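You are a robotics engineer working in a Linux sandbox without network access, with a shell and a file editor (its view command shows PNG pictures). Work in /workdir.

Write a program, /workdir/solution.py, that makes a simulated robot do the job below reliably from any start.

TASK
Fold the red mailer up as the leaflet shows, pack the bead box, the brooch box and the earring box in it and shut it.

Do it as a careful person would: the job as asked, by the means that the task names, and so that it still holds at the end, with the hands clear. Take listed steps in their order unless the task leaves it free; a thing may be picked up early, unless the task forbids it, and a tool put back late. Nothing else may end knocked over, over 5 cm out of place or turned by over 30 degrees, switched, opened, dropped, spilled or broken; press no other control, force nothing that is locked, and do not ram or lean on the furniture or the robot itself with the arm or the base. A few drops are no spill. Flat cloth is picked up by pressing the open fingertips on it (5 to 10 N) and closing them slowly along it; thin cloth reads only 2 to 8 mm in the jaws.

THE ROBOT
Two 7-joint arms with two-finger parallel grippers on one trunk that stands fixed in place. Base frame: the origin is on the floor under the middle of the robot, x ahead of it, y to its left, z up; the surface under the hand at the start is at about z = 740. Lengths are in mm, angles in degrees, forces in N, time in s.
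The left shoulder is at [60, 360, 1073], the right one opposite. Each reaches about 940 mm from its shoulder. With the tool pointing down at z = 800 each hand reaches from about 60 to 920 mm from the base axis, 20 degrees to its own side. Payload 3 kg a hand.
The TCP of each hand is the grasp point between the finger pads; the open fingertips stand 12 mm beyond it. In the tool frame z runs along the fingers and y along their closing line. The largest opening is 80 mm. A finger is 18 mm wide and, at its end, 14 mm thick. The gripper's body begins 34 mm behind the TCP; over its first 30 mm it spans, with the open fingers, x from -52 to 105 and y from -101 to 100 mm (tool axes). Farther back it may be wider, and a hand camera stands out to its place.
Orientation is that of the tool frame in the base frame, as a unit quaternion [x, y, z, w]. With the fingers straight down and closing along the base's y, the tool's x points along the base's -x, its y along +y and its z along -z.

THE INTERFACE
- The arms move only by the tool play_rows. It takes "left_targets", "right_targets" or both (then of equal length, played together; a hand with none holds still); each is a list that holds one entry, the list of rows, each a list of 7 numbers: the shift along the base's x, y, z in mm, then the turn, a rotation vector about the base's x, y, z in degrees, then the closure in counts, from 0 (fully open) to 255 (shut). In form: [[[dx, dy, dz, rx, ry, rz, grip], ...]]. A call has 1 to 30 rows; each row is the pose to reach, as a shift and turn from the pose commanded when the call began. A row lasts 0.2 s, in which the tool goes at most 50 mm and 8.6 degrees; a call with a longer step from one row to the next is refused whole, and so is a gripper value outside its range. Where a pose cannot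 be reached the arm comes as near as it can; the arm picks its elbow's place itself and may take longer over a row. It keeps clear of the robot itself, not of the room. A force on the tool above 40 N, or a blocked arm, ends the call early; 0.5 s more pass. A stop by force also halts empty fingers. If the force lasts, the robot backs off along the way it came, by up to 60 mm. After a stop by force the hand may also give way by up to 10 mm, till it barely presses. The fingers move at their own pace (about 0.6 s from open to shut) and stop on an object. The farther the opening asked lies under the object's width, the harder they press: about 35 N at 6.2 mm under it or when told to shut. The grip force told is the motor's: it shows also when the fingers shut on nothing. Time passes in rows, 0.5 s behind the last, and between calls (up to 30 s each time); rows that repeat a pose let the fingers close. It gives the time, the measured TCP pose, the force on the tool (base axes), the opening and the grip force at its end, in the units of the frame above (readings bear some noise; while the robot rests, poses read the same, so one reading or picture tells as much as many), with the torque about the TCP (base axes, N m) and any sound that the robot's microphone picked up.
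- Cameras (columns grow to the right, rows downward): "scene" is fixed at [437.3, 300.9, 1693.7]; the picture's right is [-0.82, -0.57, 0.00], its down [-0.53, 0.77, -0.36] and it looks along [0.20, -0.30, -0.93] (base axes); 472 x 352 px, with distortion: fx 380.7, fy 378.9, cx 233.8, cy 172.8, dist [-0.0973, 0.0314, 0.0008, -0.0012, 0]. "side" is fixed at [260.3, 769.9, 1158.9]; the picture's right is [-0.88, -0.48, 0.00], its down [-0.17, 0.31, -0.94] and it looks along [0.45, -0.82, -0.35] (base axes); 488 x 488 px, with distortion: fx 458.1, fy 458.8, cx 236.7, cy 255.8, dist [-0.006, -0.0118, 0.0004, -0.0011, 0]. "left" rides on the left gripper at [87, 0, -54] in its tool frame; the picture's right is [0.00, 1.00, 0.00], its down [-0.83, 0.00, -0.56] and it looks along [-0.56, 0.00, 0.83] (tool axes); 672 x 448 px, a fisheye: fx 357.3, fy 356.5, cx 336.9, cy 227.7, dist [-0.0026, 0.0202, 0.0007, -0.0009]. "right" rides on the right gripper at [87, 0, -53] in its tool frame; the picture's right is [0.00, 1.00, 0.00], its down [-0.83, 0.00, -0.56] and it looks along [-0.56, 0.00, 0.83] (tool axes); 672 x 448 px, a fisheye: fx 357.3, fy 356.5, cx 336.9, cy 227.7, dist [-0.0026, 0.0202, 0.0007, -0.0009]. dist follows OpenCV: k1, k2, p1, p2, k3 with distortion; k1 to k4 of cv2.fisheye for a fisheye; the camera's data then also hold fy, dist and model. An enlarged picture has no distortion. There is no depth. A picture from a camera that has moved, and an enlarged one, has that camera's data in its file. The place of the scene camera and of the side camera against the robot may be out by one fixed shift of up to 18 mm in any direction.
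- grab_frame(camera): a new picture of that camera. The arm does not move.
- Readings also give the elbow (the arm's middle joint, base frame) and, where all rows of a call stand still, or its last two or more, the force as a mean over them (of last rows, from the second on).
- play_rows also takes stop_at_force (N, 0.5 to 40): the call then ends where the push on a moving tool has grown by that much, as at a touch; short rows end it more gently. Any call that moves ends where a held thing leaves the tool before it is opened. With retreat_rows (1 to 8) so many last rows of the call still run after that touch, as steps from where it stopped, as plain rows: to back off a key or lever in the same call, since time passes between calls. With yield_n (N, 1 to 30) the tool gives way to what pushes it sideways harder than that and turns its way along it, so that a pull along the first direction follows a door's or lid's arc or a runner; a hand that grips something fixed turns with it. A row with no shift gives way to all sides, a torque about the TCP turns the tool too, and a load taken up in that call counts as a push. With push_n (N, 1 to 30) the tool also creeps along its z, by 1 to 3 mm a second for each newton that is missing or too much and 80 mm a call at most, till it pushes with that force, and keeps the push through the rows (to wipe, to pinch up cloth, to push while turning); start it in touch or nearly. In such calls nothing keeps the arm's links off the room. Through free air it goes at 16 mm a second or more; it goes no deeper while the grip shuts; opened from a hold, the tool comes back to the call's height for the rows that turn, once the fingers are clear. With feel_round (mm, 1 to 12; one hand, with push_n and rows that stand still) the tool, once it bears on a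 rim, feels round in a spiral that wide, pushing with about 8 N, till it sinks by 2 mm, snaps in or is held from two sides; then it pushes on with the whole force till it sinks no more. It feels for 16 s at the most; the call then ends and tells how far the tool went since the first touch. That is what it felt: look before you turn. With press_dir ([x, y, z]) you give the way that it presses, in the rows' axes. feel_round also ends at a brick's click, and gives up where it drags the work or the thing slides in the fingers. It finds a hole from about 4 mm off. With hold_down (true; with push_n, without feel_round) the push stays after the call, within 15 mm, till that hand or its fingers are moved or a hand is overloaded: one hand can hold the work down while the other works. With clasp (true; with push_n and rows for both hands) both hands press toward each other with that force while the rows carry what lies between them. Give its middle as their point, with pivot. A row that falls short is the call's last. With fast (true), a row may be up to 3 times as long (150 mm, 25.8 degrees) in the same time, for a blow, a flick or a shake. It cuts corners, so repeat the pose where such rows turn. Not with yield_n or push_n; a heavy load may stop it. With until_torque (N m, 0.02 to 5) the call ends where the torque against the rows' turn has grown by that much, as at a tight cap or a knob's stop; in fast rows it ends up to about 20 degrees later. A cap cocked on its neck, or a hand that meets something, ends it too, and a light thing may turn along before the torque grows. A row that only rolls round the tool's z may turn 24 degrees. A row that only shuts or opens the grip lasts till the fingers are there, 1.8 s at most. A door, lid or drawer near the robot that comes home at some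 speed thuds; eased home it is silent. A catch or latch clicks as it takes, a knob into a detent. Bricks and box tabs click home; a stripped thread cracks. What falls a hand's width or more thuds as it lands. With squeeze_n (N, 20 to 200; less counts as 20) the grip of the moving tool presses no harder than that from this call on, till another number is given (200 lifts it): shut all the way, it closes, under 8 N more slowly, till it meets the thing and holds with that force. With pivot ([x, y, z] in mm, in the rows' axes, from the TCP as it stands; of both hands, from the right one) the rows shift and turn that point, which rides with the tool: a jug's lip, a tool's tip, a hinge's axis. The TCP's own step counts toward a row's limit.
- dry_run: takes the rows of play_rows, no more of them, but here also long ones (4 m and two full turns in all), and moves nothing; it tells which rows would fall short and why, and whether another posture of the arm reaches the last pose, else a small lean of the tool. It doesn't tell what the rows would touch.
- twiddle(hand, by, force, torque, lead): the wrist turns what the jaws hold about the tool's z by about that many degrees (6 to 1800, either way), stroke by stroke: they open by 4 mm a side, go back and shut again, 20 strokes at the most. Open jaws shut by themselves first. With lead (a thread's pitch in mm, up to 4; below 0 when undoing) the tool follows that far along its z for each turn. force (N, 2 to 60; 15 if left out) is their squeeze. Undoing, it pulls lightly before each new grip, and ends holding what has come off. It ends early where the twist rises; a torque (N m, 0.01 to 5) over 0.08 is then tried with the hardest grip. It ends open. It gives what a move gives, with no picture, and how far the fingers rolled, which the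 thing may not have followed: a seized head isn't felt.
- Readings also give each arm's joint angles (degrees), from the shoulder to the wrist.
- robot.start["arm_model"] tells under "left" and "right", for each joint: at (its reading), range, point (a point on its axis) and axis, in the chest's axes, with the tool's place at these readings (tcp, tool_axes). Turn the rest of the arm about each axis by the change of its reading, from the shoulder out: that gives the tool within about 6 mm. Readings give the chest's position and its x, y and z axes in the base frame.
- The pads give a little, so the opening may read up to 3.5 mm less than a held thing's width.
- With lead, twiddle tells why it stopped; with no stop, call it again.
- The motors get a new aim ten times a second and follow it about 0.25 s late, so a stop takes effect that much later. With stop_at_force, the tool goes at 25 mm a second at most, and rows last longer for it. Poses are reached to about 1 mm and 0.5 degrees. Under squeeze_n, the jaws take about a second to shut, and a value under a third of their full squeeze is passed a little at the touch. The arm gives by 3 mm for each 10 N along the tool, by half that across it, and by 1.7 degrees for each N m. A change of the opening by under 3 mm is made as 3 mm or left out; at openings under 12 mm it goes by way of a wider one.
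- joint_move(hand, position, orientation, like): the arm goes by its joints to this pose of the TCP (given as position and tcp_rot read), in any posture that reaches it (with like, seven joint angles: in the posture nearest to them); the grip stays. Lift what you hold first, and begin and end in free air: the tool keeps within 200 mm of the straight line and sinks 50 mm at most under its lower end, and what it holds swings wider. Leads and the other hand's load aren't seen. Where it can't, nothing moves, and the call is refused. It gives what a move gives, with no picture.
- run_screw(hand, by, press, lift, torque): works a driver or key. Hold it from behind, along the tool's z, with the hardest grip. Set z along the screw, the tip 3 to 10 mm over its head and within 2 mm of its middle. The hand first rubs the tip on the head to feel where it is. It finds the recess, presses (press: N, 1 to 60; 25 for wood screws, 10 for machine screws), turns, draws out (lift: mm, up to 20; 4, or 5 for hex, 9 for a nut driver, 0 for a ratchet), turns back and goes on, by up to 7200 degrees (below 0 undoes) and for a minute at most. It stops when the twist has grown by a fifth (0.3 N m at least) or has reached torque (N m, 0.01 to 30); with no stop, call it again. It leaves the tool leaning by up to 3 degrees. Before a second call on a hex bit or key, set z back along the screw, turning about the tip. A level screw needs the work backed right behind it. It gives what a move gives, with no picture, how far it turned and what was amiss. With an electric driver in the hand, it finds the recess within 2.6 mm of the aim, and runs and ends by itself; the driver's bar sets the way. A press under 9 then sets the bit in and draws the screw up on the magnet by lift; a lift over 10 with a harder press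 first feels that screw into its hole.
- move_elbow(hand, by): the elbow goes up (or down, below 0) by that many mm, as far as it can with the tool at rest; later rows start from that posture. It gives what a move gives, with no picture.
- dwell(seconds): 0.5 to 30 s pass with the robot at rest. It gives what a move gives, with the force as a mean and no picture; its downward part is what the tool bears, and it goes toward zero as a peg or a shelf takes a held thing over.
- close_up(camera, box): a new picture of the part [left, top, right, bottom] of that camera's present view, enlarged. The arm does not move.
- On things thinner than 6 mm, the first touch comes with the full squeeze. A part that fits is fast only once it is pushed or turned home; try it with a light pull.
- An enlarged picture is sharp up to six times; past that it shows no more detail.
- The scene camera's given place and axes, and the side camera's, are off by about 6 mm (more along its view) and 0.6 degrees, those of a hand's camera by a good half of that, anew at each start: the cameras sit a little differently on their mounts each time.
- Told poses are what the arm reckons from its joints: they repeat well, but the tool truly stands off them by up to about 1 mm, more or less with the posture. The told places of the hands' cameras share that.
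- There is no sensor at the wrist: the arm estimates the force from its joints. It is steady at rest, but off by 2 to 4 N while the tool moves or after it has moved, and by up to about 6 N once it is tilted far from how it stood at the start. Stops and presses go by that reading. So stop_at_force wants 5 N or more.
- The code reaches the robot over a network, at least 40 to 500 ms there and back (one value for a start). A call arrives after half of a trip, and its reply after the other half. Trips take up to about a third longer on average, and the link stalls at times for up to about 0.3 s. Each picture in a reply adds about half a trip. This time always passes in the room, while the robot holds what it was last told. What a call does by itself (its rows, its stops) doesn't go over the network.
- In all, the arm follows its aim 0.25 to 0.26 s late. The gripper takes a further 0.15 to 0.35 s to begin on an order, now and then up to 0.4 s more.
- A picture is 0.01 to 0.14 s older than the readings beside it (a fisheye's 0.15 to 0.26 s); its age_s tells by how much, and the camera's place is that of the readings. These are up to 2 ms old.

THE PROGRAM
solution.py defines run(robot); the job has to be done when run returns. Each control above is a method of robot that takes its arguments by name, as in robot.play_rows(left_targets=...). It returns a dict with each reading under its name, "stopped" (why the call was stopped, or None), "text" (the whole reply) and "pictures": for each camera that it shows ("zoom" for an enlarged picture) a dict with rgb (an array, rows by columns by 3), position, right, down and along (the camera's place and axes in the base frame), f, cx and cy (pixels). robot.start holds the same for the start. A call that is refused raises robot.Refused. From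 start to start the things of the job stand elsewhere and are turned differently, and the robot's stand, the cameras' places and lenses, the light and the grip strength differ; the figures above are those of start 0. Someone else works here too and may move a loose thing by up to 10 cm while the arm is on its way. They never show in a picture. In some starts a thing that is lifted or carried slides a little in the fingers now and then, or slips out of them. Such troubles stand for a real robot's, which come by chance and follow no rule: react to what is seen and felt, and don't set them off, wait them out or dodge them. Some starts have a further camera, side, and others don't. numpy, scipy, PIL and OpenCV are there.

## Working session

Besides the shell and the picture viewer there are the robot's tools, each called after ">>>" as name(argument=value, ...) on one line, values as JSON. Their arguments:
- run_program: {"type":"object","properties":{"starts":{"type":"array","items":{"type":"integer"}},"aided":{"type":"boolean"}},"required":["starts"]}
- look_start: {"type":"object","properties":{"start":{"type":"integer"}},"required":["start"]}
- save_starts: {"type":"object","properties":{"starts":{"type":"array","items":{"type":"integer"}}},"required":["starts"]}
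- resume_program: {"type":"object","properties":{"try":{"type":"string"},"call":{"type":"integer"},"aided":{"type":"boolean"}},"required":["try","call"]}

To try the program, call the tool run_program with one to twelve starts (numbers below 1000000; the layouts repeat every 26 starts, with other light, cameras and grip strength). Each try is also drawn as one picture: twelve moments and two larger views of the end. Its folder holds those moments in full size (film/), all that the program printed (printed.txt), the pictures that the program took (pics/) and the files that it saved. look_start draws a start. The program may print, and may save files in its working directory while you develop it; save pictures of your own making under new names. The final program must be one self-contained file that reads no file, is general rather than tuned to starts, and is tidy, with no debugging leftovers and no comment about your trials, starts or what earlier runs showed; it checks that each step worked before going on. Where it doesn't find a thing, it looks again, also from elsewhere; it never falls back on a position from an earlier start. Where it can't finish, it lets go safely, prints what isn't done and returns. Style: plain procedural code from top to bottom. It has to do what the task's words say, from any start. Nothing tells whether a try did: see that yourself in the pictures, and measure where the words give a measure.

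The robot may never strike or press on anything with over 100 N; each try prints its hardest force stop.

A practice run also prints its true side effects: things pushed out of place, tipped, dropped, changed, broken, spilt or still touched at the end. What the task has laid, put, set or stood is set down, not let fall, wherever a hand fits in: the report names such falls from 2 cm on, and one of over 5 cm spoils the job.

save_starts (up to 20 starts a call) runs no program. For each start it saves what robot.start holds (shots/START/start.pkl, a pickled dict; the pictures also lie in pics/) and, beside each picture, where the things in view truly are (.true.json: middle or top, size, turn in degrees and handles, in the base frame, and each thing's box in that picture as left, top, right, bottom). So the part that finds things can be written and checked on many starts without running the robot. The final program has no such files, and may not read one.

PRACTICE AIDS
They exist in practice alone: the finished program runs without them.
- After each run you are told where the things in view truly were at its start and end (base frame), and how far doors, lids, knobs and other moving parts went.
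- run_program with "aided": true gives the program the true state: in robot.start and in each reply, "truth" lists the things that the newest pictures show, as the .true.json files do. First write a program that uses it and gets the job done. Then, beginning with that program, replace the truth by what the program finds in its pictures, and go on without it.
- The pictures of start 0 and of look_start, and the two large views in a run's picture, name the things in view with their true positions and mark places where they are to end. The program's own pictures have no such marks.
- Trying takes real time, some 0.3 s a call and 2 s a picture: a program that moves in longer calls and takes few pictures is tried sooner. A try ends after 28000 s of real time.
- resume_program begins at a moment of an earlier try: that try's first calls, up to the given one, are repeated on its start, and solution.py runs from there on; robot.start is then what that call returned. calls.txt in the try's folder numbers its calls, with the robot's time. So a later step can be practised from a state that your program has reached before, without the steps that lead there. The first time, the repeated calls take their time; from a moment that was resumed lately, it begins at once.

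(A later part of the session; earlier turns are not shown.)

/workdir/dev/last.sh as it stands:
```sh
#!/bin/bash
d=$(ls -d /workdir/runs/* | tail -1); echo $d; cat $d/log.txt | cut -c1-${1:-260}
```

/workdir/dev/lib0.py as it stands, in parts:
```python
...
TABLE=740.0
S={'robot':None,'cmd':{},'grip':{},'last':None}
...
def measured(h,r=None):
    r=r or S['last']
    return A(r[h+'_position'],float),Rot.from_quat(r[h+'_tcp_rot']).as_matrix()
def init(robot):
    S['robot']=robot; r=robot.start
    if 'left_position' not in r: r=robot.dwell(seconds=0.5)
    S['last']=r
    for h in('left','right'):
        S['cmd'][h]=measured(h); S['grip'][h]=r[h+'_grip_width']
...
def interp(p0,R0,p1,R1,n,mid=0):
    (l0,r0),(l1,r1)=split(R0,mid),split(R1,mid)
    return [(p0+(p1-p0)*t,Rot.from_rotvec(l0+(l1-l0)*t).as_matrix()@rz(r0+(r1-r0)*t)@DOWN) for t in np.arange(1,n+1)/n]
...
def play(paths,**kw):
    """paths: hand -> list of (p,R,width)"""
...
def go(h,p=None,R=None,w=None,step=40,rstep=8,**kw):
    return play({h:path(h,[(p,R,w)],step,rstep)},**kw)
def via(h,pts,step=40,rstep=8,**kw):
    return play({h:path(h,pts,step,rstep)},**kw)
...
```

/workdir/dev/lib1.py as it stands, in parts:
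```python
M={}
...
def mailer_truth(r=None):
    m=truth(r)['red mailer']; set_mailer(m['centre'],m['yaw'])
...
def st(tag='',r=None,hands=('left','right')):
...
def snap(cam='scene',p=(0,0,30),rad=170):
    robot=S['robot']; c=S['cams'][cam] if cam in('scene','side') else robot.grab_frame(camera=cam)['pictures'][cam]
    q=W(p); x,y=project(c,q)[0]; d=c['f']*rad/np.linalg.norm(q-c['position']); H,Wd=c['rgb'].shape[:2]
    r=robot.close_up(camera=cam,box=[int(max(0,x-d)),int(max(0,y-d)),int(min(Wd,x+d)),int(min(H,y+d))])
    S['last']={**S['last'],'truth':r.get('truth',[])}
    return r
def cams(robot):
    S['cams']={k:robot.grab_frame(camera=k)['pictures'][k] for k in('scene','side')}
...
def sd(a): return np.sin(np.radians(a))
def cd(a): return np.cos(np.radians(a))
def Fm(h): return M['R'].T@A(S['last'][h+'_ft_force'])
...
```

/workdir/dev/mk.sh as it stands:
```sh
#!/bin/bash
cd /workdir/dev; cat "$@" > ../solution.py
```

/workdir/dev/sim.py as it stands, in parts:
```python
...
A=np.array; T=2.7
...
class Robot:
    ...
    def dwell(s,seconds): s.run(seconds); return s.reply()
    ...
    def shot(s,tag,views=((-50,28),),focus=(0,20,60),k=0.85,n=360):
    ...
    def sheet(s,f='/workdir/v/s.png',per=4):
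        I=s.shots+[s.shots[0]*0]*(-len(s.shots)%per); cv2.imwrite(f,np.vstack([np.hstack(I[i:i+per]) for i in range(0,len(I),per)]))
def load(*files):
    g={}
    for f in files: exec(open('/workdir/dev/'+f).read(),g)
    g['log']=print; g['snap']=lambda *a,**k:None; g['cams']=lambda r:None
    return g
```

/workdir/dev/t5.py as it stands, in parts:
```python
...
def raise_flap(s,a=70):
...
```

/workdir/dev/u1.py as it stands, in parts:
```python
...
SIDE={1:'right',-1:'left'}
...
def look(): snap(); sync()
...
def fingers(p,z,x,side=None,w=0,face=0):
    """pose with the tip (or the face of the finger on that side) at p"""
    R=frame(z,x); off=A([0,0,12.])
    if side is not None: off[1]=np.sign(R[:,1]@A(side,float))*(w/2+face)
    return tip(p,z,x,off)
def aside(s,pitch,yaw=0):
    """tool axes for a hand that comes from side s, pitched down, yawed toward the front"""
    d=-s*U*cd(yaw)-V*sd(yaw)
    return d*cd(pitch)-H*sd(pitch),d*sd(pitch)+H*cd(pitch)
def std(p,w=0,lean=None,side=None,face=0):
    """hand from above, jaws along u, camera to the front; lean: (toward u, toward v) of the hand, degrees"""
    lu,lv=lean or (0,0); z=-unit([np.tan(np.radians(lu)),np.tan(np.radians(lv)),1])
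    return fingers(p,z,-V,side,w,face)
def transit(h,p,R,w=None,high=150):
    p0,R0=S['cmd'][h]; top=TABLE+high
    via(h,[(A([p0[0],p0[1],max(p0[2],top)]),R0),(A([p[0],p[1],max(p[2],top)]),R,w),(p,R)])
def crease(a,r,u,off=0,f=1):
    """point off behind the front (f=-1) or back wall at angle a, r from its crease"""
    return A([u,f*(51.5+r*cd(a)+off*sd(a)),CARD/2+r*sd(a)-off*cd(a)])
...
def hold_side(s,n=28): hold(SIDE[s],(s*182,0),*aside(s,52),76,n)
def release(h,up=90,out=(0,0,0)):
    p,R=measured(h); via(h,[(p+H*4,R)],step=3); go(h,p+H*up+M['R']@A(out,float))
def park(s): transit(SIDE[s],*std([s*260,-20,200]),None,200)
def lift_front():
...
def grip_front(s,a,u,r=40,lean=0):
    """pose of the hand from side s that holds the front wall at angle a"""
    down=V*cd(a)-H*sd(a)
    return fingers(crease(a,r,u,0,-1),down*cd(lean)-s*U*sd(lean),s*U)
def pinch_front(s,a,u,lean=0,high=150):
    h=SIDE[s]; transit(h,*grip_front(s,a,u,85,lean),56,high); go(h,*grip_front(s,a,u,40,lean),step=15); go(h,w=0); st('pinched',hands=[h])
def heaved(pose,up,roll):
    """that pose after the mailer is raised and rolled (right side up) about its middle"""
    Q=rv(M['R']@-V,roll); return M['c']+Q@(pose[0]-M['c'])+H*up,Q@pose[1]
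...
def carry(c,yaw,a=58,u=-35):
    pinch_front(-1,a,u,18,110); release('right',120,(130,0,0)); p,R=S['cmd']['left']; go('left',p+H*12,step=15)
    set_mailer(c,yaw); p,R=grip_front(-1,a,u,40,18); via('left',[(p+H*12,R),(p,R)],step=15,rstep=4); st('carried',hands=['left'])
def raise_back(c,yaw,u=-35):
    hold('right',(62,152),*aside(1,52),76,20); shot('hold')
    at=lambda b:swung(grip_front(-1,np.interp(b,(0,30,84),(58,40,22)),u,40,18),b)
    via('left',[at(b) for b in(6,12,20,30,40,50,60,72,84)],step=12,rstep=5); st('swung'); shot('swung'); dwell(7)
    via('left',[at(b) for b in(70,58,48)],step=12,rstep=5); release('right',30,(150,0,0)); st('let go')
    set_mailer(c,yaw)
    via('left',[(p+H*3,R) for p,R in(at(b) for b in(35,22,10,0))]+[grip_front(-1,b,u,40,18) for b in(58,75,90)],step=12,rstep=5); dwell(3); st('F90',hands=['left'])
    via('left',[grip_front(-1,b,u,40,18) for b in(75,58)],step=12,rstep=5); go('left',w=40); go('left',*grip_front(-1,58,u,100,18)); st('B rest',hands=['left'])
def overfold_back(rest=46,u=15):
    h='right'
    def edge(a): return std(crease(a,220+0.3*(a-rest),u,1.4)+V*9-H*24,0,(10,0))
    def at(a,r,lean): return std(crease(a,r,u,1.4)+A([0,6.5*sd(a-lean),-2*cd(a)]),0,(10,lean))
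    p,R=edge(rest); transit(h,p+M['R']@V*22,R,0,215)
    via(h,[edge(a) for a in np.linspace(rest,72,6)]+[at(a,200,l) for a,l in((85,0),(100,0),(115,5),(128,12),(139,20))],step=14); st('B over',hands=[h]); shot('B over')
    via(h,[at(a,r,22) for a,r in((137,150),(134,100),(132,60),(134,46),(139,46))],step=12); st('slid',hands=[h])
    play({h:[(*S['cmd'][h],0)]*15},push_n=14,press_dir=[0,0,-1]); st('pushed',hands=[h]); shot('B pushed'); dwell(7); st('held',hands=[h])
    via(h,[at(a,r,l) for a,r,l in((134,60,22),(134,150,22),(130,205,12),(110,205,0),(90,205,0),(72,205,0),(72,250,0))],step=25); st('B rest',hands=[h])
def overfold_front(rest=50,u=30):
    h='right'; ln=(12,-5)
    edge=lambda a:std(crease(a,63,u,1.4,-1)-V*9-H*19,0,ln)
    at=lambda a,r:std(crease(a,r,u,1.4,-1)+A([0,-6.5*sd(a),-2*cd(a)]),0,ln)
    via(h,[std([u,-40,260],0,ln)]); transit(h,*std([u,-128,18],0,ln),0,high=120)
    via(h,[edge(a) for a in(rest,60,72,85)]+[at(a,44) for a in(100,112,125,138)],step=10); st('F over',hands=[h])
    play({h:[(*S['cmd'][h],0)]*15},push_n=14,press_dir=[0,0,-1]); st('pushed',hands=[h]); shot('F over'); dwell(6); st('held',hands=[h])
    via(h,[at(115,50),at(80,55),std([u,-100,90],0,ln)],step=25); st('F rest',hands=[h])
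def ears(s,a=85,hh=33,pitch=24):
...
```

View /workdir/v/scenes0.png

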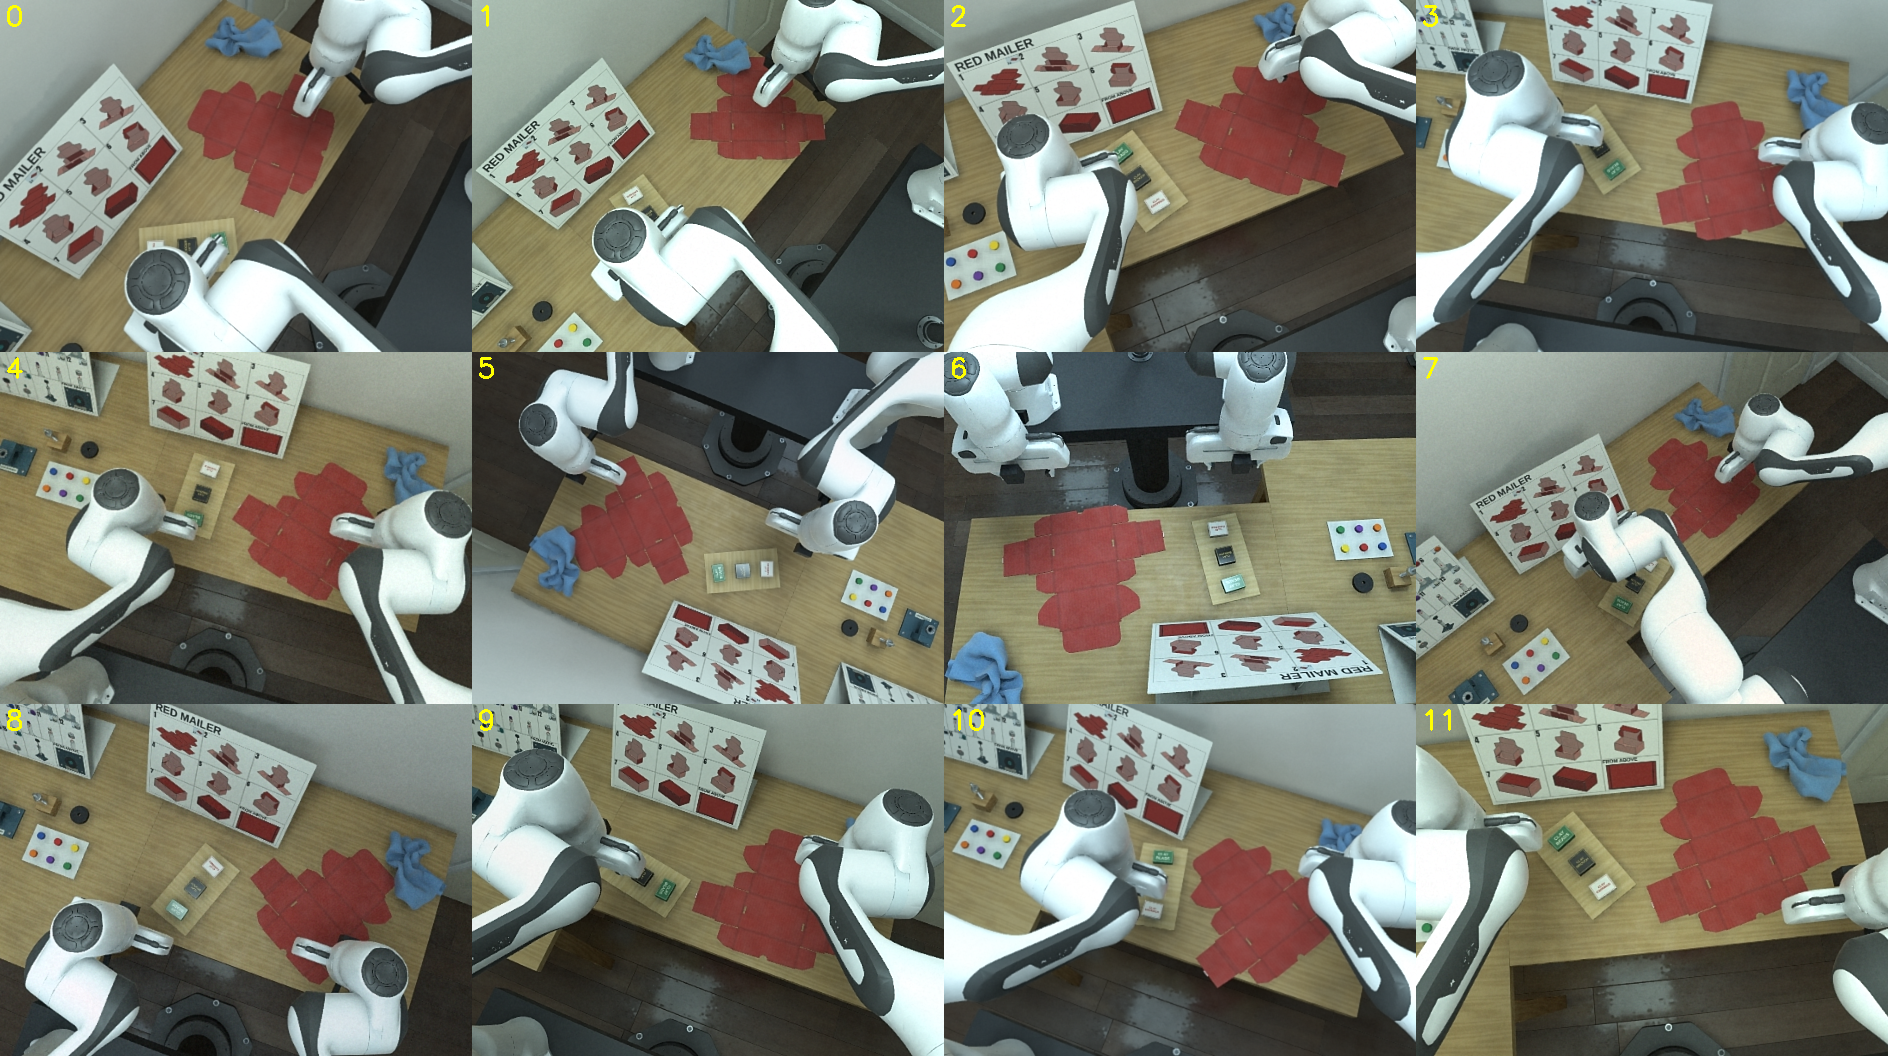

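```bash
cd /workdir/dev; python3 - <<'EOF'
s=open('u1.py').read()
s=s.replace("""    p0,R0=S['cmd'][h]; top=TABLE+high
""","""    p0,R0=S['cmd'][h]; top=TABLE+high
    if h in S.setdefault('stale',set()):
        go(h,A([p0[0],p0[1],max(p0[2]+10,top)])); S['cmd'][h]=measured(h); S['stale'].discard(h); p0,R0=S['cmd'][h]
""")
s=s.replace("play({h:[(*S['cmd'][h],0)]*15},push_n=14,press_dir=[0,0,-1]); st('pushed',hands=[h]); shot('B pushed'); dwell(7); st('held',hands=[h])","bear(h,15); shot('B pushed')")
s=s.replace("play({h:[(*S['cmd'][h],0)]*15},push_n=14,press_dir=[0,0,-1]); st('pushed',hands=[h]); shot('F over'); dwell(6); st('held',hands=[h])","bear(h,15); shot('F over')")
s=s.replace("def overfold_back(","""def bear(h,n):
    f0=Fm(h)[2]-3; p,R=S['cmd'][h]; down=0
    for k in range(5):
        down+=np.clip(0.45*(n-(Fm(h)[2]-f0)),0,5); go(h,p-H*down,step=2); st(f'down{down:.0f}',hands=[h])
        if Fm(h)[2]-f0>n-2: break
    dwell(8); st('held',hands=[h])
def overfold_back(""")
s+='''def raise_flap(s,a=85):
    h,g=SIDE[s],SIDE[-s]; u=-s*60
    at=lambda t,r=105:fingers([s*(88.3+r*cd(t)+5*sd(t)),-30,1.35+r*sd(t)-7*cd(t)],*aside(s,np.interp(t,(25,45,90),(32,20,25))))
    pinch_front(-s,a,u,24); transit(h,*fingers([s*262,-30,45],*aside(s,32)),0)
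    p,R=grip_front(-s,90,u,40,24); go(g,p,R,step=8,rstep=5); st('F90',hands=[g])
    go(g,*heaved((p,R),38,s*11),step=15,rstep=4); st('heaved',hands=[g])
    go(h,*at(27,108),step=20); shot('under'); go(g,p,R,step=8,rstep=3); st('on shelf')
    via(h,[at(t) for t in(35,45,60,75,85,93)],step=14); st('flap up'); shot('flap up')
def roll(s,v=-14):
    h=SIDE[s]; V2=((-90,10),); dwell(5)
    at=lambda t,r=105:fingers([s*(88.3+r*cd(t)+5*sd(t)),-30,1.35+r*sd(t)-7*cd(t)],*aside(s,25))
    via(h,[at(70),at(48,115),at(42,165)],step=25); st('flap rest',hands=[h])
    push=lambda u,hh,w,l:(*std([s*u,v,hh],w,(s*l,0),-s*U,14),w)
    pad=lambda u,hh,w,l:(*std([s*u,v,hh],w,(s*l,0),s*U,0),w)
    transit(h,*push(200,70,0,45)[:2],0,high=150)
    for q in(push(165,75,0,45),push(130,92,10,45),push(105,100,30,45),push(86,102,50,45),push(66,96,55,45),pad(94,50,52,45),pad(90.5,46,50,35),pad(90.5,46,46,18),pad(90.5,46,44,0),pad(90.5,25,40,0)):
        via(h,[q],step=10,rstep=5); st('roll',hands=[h]); shot('roll',views=V2)
    for w in(30,22,16,12,6): via(h,[pad(90.2,25,w,0)]*2); st(f'w{w}',hands=[h])
def unclamp(s,v=-14):
    h=SIDE[s]; go(h,*std([s*85,v,25]),36); go(h,*std([s*85,v,130])); st('rolled')
def unpinch(s):
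    h=SIDE[s]; go(h,w=36); go(h,*grip_front(s,90,s*60,120,24)); st('free')
'''
open('u1.py','w').write(s)
EOF
cat > e7.py <<'EOF'
def run(robot):
    init(robot); cams(robot); mailer_truth(robot.start); look()
    lift_front(); carry((560,-150),-92); look(); raise_back((585,-170),-92); look(); st('seen'); hold_side(-1); look()
    overfold_back(); look(); overfold_front(48); look(); ears(1); snap('side'); release('left'); look()
    hold_side(1); look(); ears(-1); snap('side'); release('right'); park(1); look(); st('ears done')
    raise_flap(1); roll(1); snap('side'); unclamp(1); park(1); unpinch(-1); park(-1); look(); st('end')
EOF
./mk.sh lib0.py lib1.py u1.py e7.py
cat > l9.py <<'EOF'
import sim,time,pickle,re,sys
g=sim.load('lib0.py','lib1.py','u1.py','e7.py'); globals().update(g)
r=sim.Robot((593,-130),-87,ik=True); run(r); r.sheet(per=6)
EOF
python3 l9.py 2>&1 | cut -c1-170 | tail -48
```

```text
ear t146 r:90,-31,33 F3,-1,0 w-0  M-1,-1,2 y-93 F=93 B=84 Rfe=86 Rbe=38
rest t150 r:167,-57,33 F0,0,0 w0  M-1,-1,1 y-93 F=83 B=84 Rfe=44 Rbe=38
ears t152 r:117,-0,33 F-0,0,-0 w76  M-1,-1,1 y-93 F=83 B=84 Rfe=44 Rbe=38
both t156 r:70,0,34 F8,0,2 w42  M-1,-1,2 y-93 F=84 B=86 Rfe=130 Rbe=136
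ears rest t165 r:150,0,43 F0,-0,0 w20  M-2,-1,1 y-93 F=83 B=84 Rfe=74 Rbe=77
hold t173 r:182,0,7 F-1,0,26 w76  M0,-0,1 y-93 F=83 B=84 Rfe=74 Rbe=77
ear t179 l:-97,-2,33 F-3,0,0 w40  M0,-0,2 y-93 F=83 B=91 Lbe=76 Rfe=74 Rbe=77
rest t182 l:-167,13,33 F-0,-0,0 w60  M0,-1,1 y-93 F=83 B=84 Lbe=39 Rfe=74 Rbe=77
ear t187 l:-90,-31,33 F-2,-1,0 w-0  M0,-0,2 y-93 F=91 B=84 Lfe=87 Lbe=39 Rfe=74 Rbe=77
rest t191 l:-167,-57,33 F-0,-0,0 w0  M0,-0,1 y-93 F=83 B=84 Lfe=45 Lbe=39 Rfe=74 Rbe=77
ears t193 l:-117,0,33 F0,-0,-0 w76  M0,-0,1 y-93 F=83 B=84 Lfe=45 Lbe=39 Rfe=74 Rbe=77
both t197 l:-70,0,34 F-8,0,2 w42  M1,-0,2 y-93 F=85 B=87 Lfe=133 Lbe=135 Rfe=74 Rbe=77
ears rest t206 l:-150,0,43 F-0,-0,0 w20  M1,-0,1 y-93 F=83 B=84 Lfe=75 Lbe=77 Rfe=74 Rbe=77
ears done t213 l:-151,0,43 F0,0,-0 w20 r:259,-20,200 F-0,0,0 w76  M0,0,1 y-93 F=83 B=84 Lfe=75 Lbe=77 Rfe=74 Rbe=77
pinched t222 l:-60,-55,41 F0,-0,0 w3  M-0,-0,1 y-93 F=85 B=84 Lfe=75 Lbe=77 Rfe=74 Rbe=77
F90 t228 l:-60,-52,41 F-0,-0,0 w3  M-0,-0,1 y-93 F=90 B=84 Lfe=75 Lbe=77 Rfe=74 Rbe=77
heaved t229 l:-67,-52,67 F0,-0,-0 w3  M-0,-0,34 y-93 F=85 B=83 Lfe=75 Lbe=77 Rfe=74 Rbe=77
on shelf t232 l:-61,-52,43 F-1,-0,7 w3 r:187,-30,44 F1,0,-1 w0  M4,0,9 y-93 F=90 B=84 Lfe=75 Lbe=77 Lo=5 Rfe=74 Rbe=77 Ro=13 Rt=6 Ri=6
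  ! 234.6 hit {'right lid wing/right body': 0.1}
flap up t235 l:-61,-51,43 F-3,2,5 w3 r:88,-30,106 F2,-0,-1 w0  M3,0,9 y-93 F=90 B=80 Lfe=75 Lbe=77 Lo=5 Rfe=89 Rbe=89 Ro=87 Rt=4
flap rest t242 r:214,-30,107 F0,-0,0 w-0  M3,-0,7 y-93 F=90 B=83 Lfe=75 Lbe=77 Lo=4 Rfe=85 Rbe=79 Ro=46
roll t247 r:175,-14,65 F-0,0,-0 w0  M1,-0,4 y-93 F=90 B=83 Lfe=75 Lbe=77 Rfe=86 Rbe=79 Ro=47
roll t248 r:144,-14,79 F1,0,-0 w10  M1,-0,3 y-93 F=90 B=81 Lfe=75 Lbe=77 Rfe=87 Rbe=83 Ro=63
roll t249 r:126,-14,80 F1,0,0 w30  M1,-0,4 y-93 F=90 B=81 Lfe=75 Lbe=77 Rfe=88 Rbe=86 Ro=78
roll t250 r:114,-14,75 F1,0,0 w50  M1,-0,4 y-93 F=90 B=81 Lfe=75 Lbe=77 Rfe=89 Rbe=89 Ro=89 Rt=4
roll t251 r:97,-14,67 F6,1,2 w55  M-0,0,4 y-93 F=90 B=81 Lfe=75 Lbe=77 Rfe=90 Rbe=91 Ro=91 Rt=23 Ri=12
roll t252 r:77,-14,69 F6,0,2 w52  M-0,1,4 y-92 F=90 B=81 Lfe=75 Lbe=77 Rfe=90 Rbe=91 Ro=91 Rt=47 Ri=10
roll t253 r:71,-14,61 F4,-0,3 w50  M-1,0,1 y-92 F=90 B=81 Lfe=75 Lbe=77 Rfe=90 Rbe=91 Ro=91 Rt=66 Ri=10
roll t254 r:69,-14,55 F3,-0,5 w46  M-1,0,2 y-92 F=90 B=82 Lfe=75 Lbe=77 Rfe=90 Rbe=90 Ro=91 Rt=86 Ri=11
  ! 255.3 hands near 12 ('blk', 'body')
roll t255 r:69,-14,48 F1,0,6 w44  M-1,0,2 y-92 F=90 B=82 Lfe=75 Lbe=77 Rfe=90 Rbe=90 Ro=91 Rt=89 Ri=28
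  ! 256.4 hands near 11 ('blk', 'body')
roll t256 r:70,-14,26 F-1,-0,4 w40  M-1,0,2 y-92 F=90 B=83 Lfe=75 Lbe=77 Rfe=89 Rbe=89 Ro=90 Rt=90 Ri=53
  ! 257.3 hands near 13 ('blk', 'body')
w30 t257 r:75,-14,25 F-2,-1,2 w30  M-0,0,1 y-93 F=90 B=83 Lfe=75 Lbe=77 Rfe=89 Rbe=89 Ro=90 Rt=90 Ri=63
  ! 258.2 hands near 17 ('blk', 'body')
w22 t258 r:79,-14,25 F-1,-0,1 w22  M-0,0,2 y-93 F=90 B=83 Lfe=75 Lbe=77 Rfe=89 Rbe=89 Ro=89 Rt=90 Ri=73
  ! 259.1 hands near 20 ('blk', 'body')
w16 t259 r:82,-14,25 F-1,-0,1 w17  M-0,0,2 y-93 F=90 B=83 Lfe=75 Lbe=77 Rfe=89 Rbe=89 Ro=89 Rt=90 Ri=81
  ! 260.0 click right hands near 22 ('blk', 'body')
w12 t260 r:84,-14,25 F0,0,-0 w12  M-1,0,2 y-93 F=90 B=83 Lfe=75 Lbe=77 Rfe=89 Rbe=89 Ro=89 Rt=90 Ri=90
  ! 260.9 hands near 23 ('blk', 'body')
w6 t261 r:86,-14,25 F-6,-1,0 w9  M1,0,2 y-93 F=90 B=83 Lfe=75 Lbe=77 Rfe=89 Rbe=89 Ro=89 Rt=90 Ri=91
  ! 261.6 hands near 23 ('blk', 'body')
  ! 262.7 hands near 21 ('blk', 'body')
rolled t263 l:-60,-52,41 F0,-0,0 w3 r:85,-14,130 F0,0,0 w36  M-0,-0,2 y-93 F=90 B=83 Lfe=75 Lbe=77 Rfe=89 Rbe=89 Ro=89 Rt=90 Ri=90
free t266 l:-60,-52,121 F-0,-0,0 w36 r:260,-20,200 F-0,0,-0 w36  M-0,-0,1 y-93 F=86 B=84 Lfe=75 Lbe=77 Rfe=89 Rbe=89 Ro=89 Rt=90 Ri=90
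end t270 l:-260,-20,200 F-0,-0,0 w36 r:260,-20,200 F-0,-0,-0 w36  M-0,0,1 y-93 F=86 B=84 Lfe=75 Lbe=77 Rfe=89 Rbe=89 Ro=90 Rt=90 Ri=90
```

>>> run_program(starts=[9], aided=true)

```text
start 9: the program ran to its end; ended at 331 s after 150 calls; force stops 0; side effects: none; picture: runs/020_start9/film.png
truly, at the start (base frame, mm): red mailer middle [593.0, -130.0, 741.0], turned -87.0 degrees; bead box middle [564.0, 173.0, 754.0], turned 173.0 degrees; red mailer inside top [597.0, -130.0, 743.0], turned -87.0 degrees; brooch box middle [580.0, 250.0, 754.0], turned 168.0 degrees; earring box middle [596.0, 326.0, 754.0], turned 164.0 degrees; red mailer right back ear middle [680.0, -234.0, 741.0], turned to 0.0 degrees (shut 90.0, open 0.0); red mailer right outer wall middle [599.0, -250.0, 741.0], turned to -0.0 degrees (shut 90.0, open 0.0); red mailer back wall middle [677.0, -126.0, 741.0], turned to -0.0 degrees (shut 90.0, open 0.0); red mailer right wall top middle [601.0, -285.0, 741.0], turned to -0.0 degrees (shut 90.0, open 0.0); red mailer right inner wall middle [603.0, -319.0, 741.0], turned to -0.0 degrees (shut 90.0, open 0.0); red mailer right lid wing middle [762.0, -222.0, 741.0], turned to 0.0 degrees (shut 90.0, open 0.0); red mailer right front ear middle [517.0, -242.0, 741.0], turned to -0.0 degrees (shut 90.0, open 0.0); red mailer lid middle [758.0, -122.0, 741.0], turned to -0.0 degrees (shut 90.0, open 0.0); red mailer front wall middle [511.0, -134.0, 741.0], turned to 0.0 degrees (shut 90.0, open 0.0); red mailer left back ear middle [670.0, -19.0, 741.0], turned to 0.0 degrees (shut 90.0, open 0.0); red mailer left outer wall middle [588.0, -10.0, 741.0], turned to -0.0 degrees (shut 90.0, open 0.0)
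truly, at the end (base frame, mm): red mailer middle [587.0, -169.0, 741.0], turned -92.0 degrees; bead box middle [564.0, 173.0, 754.0], turned 173.0 degrees; red mailer inside top [591.0, -169.0, 743.0], turned -92.0 degrees; brooch box middle [580.0, 250.0, 754.0], turned 168.0 degrees; earring box middle [596.0, 326.0, 754.0], turned 164.0 degrees; red mailer right wall top middle [582.0, -298.0, 793.0], turned to 35.7 degrees (shut 90.0, open 0.0); red mailer left lid wing middle [670.0, -73.0, 851.0], turned to 0.1 degrees (shut 90.0, open 0.0); red mailer right lid wing middle [662.0, -273.0, 851.0], turned to 0.4 degrees (shut 90.0, open 0.0); red mailer right inner wall middle [583.0, -270.0, 809.0], turned to 70.6 degrees (shut 90.0, open 0.0); red mailer left inner wall middle [595.0, 19.0, 744.0], turned to 1.1 degrees (shut 90.0, open 0.0); red mailer left wall top middle [594.0, -15.0, 742.0], turned to 1.0 degrees (shut 90.0, open 0.0); red mailer right outer wall middle [583.0, -278.0, 766.0], turned to 50.2 degrees (shut 90.0, open 0.0); red mailer left front ear middle [558.0, -79.0, 774.0], turned to 80.2 degrees (shut 90.0, open 0.0); red mailer right front ear middle [551.0, -256.0, 774.0], turned to 80.7 degrees (shut 90.0, open 0.0); red mailer left back ear middle [628.0, -81.0, 776.0], turned to 77.8 degrees (shut 90.0, open 0.0); red mailer right back ear middle [621.0, -259.0, 776.0], turned to 82.6 degrees (shut 90.0, open 0.0)
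truly, parts that move: red mailer right back ear turns from 90 (shut) to 0 (open) degrees: 0 at the start, -14.3 to 139.6 on the way, 82.6 at the end; red mailer right outer wall turns from 90 (shut) to 0 (open) degrees: -0 at the start, -10.6 to 90.4 on the way, 50.2 at the end; red mailer back wall turns from 90 (shut) to 0 (open) degrees: -0 at the start, -0 to 143 on the way, 76 at the end; red mailer right wall top turns from 90 (shut) to 0 (open) degrees: -0 at the start, -0.6 to 73 on the way, 35.7 at the end; red mailer right inner wall turns from 90 (shut) to 0 (open) degrees: -0 at the start, -0.1 to 122.8 on the way, 70.6 at the end; red mailer right lid wing turns from 90 (shut) to 0 (open) degrees: 0 at the start, 0 to 0.5 on the way, 0.4 at the end; red mailer right front ear turns from 90 (shut) to 0 (open) degrees: -0 at the start, -8.5 to 127.5 on the way, 80.7 at the end; red mailer lid turns from 90 (shut) to 0 (open) degrees: -0 at the start, -0 to 7 on the way, 0.2 at the end
```

```bash
cd /workdir/dev; ./last.sh 170
```

```text
/workdir/runs/020_start9
hold t9 r:50,63,8 F4,-8,23 w80  M-0,1,1 y-87 
felt8 t24 l:-36,-165,0 F-1,-7,-1 w79  M-1,2,1 y-87 
arc t28 l:-36,-123,60 F-2,-6,2 w79  M-1,4,1 y-88 F=70
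rest t35 l:-36,-178,100 F0,-1,-1 w80 r:50,65,8 F1,-0,20 w80  M-1,4,1 y-88 F=38
pinched t41 l:-35,-70,37 F-1,2,1 w3  M-1,4,1 y-88 F=56
carried t47 l:-34,-73,37 F-2,-0,4 w3  M-1,1,2 y-92 F=57
hold t54 r:61,153,9 F1,-6,18 w76  M-0,0,2 y-92 F=57
swung t59 l:-36,50,144 F1,-5,-1 w3 r:61,154,9 F1,-3,19 w76  M-2,45,53 y-92 F=27 B=80
let go t72 l:-35,-23,118 F-1,-1,-1 w3 r:211,153,39 F-1,2,-1 w76  M-2,18,39 y-92 F=37 B=44
F90 t80 l:-34,-50,45 F-0,-0,7 w3  M-0,1,1 y-92 F=88 B=38
B rest t85 l:-34,-104,87 F-0,-1,-2 w40  M-1,1,1 y-92 F=49
seen t85 l:-33,-106,87 F-0,-1,-2 w40 r:193,128,39 F1,-1,1 w76  M0,-0,1 y-92 F=49
hold t98 l:-181,1,8 F-6,-8,26 w75  M-0,1,2 y-92 
B over t112 r:16,-93,135 F0,1,1 w0  M0,-2,2 y-93 F=48 lid=7
slid t116 r:16,25,35 F-0,2,5 w0  M0,-2,1 y-93 F=48 B=135
down5 t117 r:16,25,33 F-1,-0,9 w0  M0,-2,1 y-93 F=48 B=137
down9 t118 r:16,25,30 F-0,-1,11 w0  M0,-2,1 y-93 F=48 B=139 Lbe=-5 Rbe=-5
down11 t119 r:16,26,28 F-0,-1,13 w0  M0,-2,1 y-93 F=48 B=140 Lbe=-8 Rbe=-8
down13 t120 r:16,26,27 F1,-1,14 w0  M0,-2,1 y-93 F=48 B=142 Lbe=-10 Rbe=-10
down14 t121 r:16,25,27 F1,-2,14 w0  M0,-2,1 y-93 F=48 B=142 Lbe=-12 Rbe=-12
held t130 r:15,26,26 F-0,-1,12 w0  M1,-2,1 y-93 F=48 B=143 Lbe=-14 Rbe=-14
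B rest t134 r:16,135,238 F-2,-0,-1 w0  M1,-3,2 y-93 F=48 B=84
F over t144 r:30,-24,34 F-3,-4,3 w0  M1,6,2 y-91 F=134 B=84
down5 t145 r:30,-22,33 F-2,-1,9 w0  M1,6,1 y-91 F=137 B=84
down8 t146 r:30,-21,32 F-2,-1,11 w0  M1,6,1 y-91 F=139 B=84 Lfe=-4 Rfe=-4
down9 t147 r:30,-21,31 F-3,0,13 w0  M1,6,1 y-91 F=140 B=84 Lfe=-6 Rfe=-6
held t156 r:30,-21,30 F-3,-0,12 w0  M1,6,1 y-92 F=141 B=84 Lfe=-8 Rfe=-8
F rest t158 r:31,-99,90 F-3,1,-0 w0  M1,6,2 y-92 F=83 B=84
ear t168 r:106,1,36 F19,7,6 w41  M-0,-5,6 y-93 Rbe=37 Ro=-11 Rt=5
rest t172 r:168,13,33 F-1,2,0 w60  M-0,-5,2 y-93 Rbe=18
ear t177 r:90,-31,34 F2,1,1 w0  M-1,-3,2 y-92 F=93 Rfe=88 Rbe=18
rest t182 r:167,-57,34 F-1,1,2 w0  M-1,-3,2 y-92 Rfe=48 Rbe=18
ears t184 r:117,0,34 F3,3,-1 w76  M-1,-3,2 y-92 Rfe=48 Rbe=30
both t188 r:69,0,34 F5,1,0 w42  M-1,-3,5 y-92 F=78 B=82 Rfe=127 Rbe=139
ears rest t199 r:150,0,44 F-1,1,0 w20  M-1,-3,2 y-92 Rfe=75 Rbe=83
hold t210 r:182,1,8 F3,-9,26 w76  M0,-0,2 y-92 Rfe=75 Rbe=83
ear t217 l:-96,-1,33 F-3,-1,-3 w40  M0,-0,2 y-92 Lbe=82 Rfe=75 Rbe=83
rest t222 l:-167,14,33 F-0,-3,-2 w60  M0,-0,2 y-92 Lbe=45 Rfe=75 Rbe=82
ear t227 l:-91,-30,34 F-7,-3,-3 w0  M-0,1,3 y-92 F=92 Lfe=92 Lbe=45 Rfe=75 Rbe=82
rest t232 l:-166,-57,33 F-1,-2,-2 w0  M-0,1,1 y-92 Lfe=50 Lbe=45 Rfe=75 Rbe=82
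ears t234 l:-118,1,33 F-3,-2,-2 w76  M-0,1,2 y-92 Lfe=50 Lbe=45 Rfe=75 Rbe=82
both t238 l:-69,0,33 F-5,-2,-2 w42  M-0,1,3 y-92 F=77 B=80 Lfe=136 Lbe=132 Rfe=75 Rbe=82
ears rest t249 l:-150,1,43 F-1,-2,-3 w20  M-0,1,1 y-92 Lfe=80 Lbe=78 Rfe=75 Rbe=82
ears done t257 l:-149,-1,43 F-1,-1,-3 w20 r:260,-19,201 F-2,2,1 w76  M0,-0,2 y-92 F=71 B=74 Lfe=80 Lbe=78
pinched t269 l:-60,-55,42 F1,-1,2 w3  M-1,-1,1 y-92 F=85 B=74 Lfe=80 Lbe=78 Rfe=75 Rbe=82
F90 t275 l:-60,-51,42 F-1,-2,-2 w3  M-2,-1,2 y-93 F=90 B=74 Lfe=80 Lbe=78 Rfe=75
heaved t276 l:-67,-51,67 F-0,-1,-2 w3  M0,-2,31 y-93 F=82 B=74 Lfe=80 Lbe=78 Lo=6 Rfe=75
on shelf t279 l:-59,-51,44 F-1,-2,2 w3 r:187,-29,44 F1,3,1 w0  M0,-0,3 y-93 F=88 B=74 Lfe=80 Lbe=78 Rfe=75 Rbe=82 Ro=20 Rt=9 Ri=7
flap up t282 l:-61,-51,42 F-1,-1,1 w3 r:88,-29,107 F3,1,1 w0  M-2,-1,2 y-92 F=90 Lfe=80 Lbe=78 Rfe=89 Rbe=88 Ro=86 Rt=7 Ri=6
flap rest t290 r:214,-30,106 F-0,3,2 w0  M-2,-1,2 y-92 F=90 B=74 Lfe=80 Lbe=78 Ro=46
roll t296 r:175,-14,65 F-0,1,1 w0  M-2,-1,2 y-92 F=90 B=74 Lfe=80 Lbe=78 Rfe=86 Rbe=83 Ro=45
roll t298 r:144,-13,79 F2,1,0 w10  M-2,-1,2 y-92 F=90 Lfe=80 Lbe=78 Rfe=87 Rbe=83 Ro=64
roll t299 r:126,-14,80 F1,-1,0 w30  M-2,-1,2 y-92 F=90 Lfe=80 Lbe=78 Rfe=89 Rbe=86 Ro=79
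roll t300 r:114,-13,74 F1,-1,2 w50  M-2,-1,2 y-92 F=90 Lfe=80 Lbe=78 Rfe=89 Rbe=89 Ro=90
roll t301 r:96,-14,67 F2,1,3 w55  M-2,-1,2 y-92 F=90 Lfe=80 Lbe=78 Rfe=90 Rbe=90 Ro=90 Rt=22 Ri=13
roll t303 r:76,-14,69 F2,1,1 w52  M-3,-0,2 y-92 F=90 Lfe=80 Lbe=78 Rfe=90 Rbe=92 Ro=90 Rt=43 Ri=11
roll t304 r:70,-14,61 F1,-1,4 w49  M-2,-0,1 y-92 F=90 B=74 Lfe=80 Lbe=78 Rfe=90 Rbe=95 Ro=90 Rt=66 Ri=13
roll t306 r:68,-13,55 F0,-1,4 w46  M-2,-0,1 y-92 F=90 B=75 Lfe=80 Lbe=78 Rfe=90 Rbe=99 Ro=90 Rt=73 Ri=28
roll t308 r:69,-13,47 F0,0,3 w43  M-2,-0,1 y-92 F=90 B=75 Lfe=80 Lbe=78 Rfe=89 Rbe=94 Ro=89 Rt=68 Ri=55
roll t310 r:71,-13,26 F-2,0,2 w40  M-2,-1,2 y-92 F=90 B=75 Lfe=80 Lbe=78 Rfe=89 Rbe=89 Ro=88 Rt=64 Ri=83
w30 t312 r:75,-14,26 F-3,-0,-1 w30  M-1,-1,2 y-92 F=90 B=75 Lfe=80 Lbe=78 Rfe=89 Rbe=89 Ro=89 Rt=60 Ri=94
w22 t313 r:79,-14,25 F-5,0,-1 w23  M-1,-1,2 y-93 F=90 B=75 Lfe=80 Lbe=78 Rfe=89 Rbe=89 Ro=89 Rt=58 Ri=105
  ! 315.0 stopped in row 2 (right hand): the held thing left the tool; the commanded pose is now the measured one
w16 t315 r:80,-14,26 F-2,-1,0 w18  M-1,-1,1 y-92 F=90 B=75 Lfe=80 Lbe=78 Rfe=90 Rbe=90 Ro=90 Rt=47 Ri=120
w12 t317 r:83,-14,26 F-5,-1,2 w13  M0,-1,1 y-92 F=90 B=76 Lfe=80 Lbe=78 Rfe=90 Rbe=90 Ro=90 Rt=50 Ri=122
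w6 t318 r:86,-14,25 F-6,-2,2 w9  M1,-1,2 y-93 F=90 B=76 Lfe=80 Lbe=78 Rfe=90 Rbe=90 Ro=90 Rt=55 Ri=123
rolled t321 l:-59,-52,42 F-2,-1,-0 w3 r:85,-14,130 F-1,0,-2 w36  M-1,-1,2 y-92 F=90 Lfe=80 Lbe=78 Rfe=86 Rbe=83 Ro=50 Rt=36 Ri=71
free t326 l:-59,-52,122 F-2,0,-2 w36 r:260,-20,200 F-1,1,0 w36  M-1,-1,1 y-92 F=83 B=76 Lfe=80 Lbe=78 Rfe=81 Ri=71
end t330 l:-259,-18,201 F2,-1,-0 w36 r:260,-20,200 F-0,-1,1 w36  M-0,-0,1 y-92 Lfe=80 Lbe=78 Rfe=81 Rbe=83 Ro=50 Rt=36 Ri=71
```

```bash
cd /workdir/dev; awk '{print $1,$2,$4}' ../runs/020_start9/calls.txt | awk '($2>155 && $2<170)||($2>255&&$2<300)' | tr '\n' ';'
cat > e8.py <<'EOF'
def run(robot):
    init(robot); cams(robot); look()
    if robot.start['clock']<200:
        s=1; h='right'; hh=33; pitch=24; wall=54.4
        def one(f,e,extra=0,d=38):
            off=1.4+extra; p=[s*(85+d*cd(e)+off*sd(e)),f*(wall-d*sd(e)+off*cd(e)),hh]
            w=np.interp(e,(0,75),(70,40)); return (*fingers(p,*aside(s,pitch),V,w),w)
        out=M['R']@U; p,R,w=one(1,0,10); transit(h,p+out*50,R,w,110); go(h,p,R)
        for e in(0,10,20,30,40,50,60,75):
            via(h,[one(1,e)],step=6); snap('scene',(85,50,70),110); st(f'e{e}',hands=[h])
            if e in(30,60): snap('side',(85,30,70),130)
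    else:
        s=1; h='right'
        via(h,[std([110,110,250],0,(20,0)),std([110,110,110],0,(20,0))]); st('behind')
EOF
sed -i '/^    else:/,$d' e8.py; ./mk.sh lib0.py lib1.py u1.py e8.py
```

```text
71 155.6 dwell;72 157.7 play_rows;73 157.8 close_up;74 163.4 play_rows;75 164.6 play_rows;76 167.7 play_rows;113 256.8 play_rows;114 256.9 close_up;115 264.2 play_rows;116 265.3 play_rows;117 267.3 play_rows;118 269.0 play_rows;119 273.9 play_rows;120 274.9 play_rows;121 276.2 play_rows;122 277.7 play_rows;123 279.3 play_rows;124 282.5 play_rows;125 288.2 dwell;126 290.3 play_rows;127 294.6 play_rows;128 296.0 play_rows;129 297.5 play_rows;130 299.1 play_rows;
```

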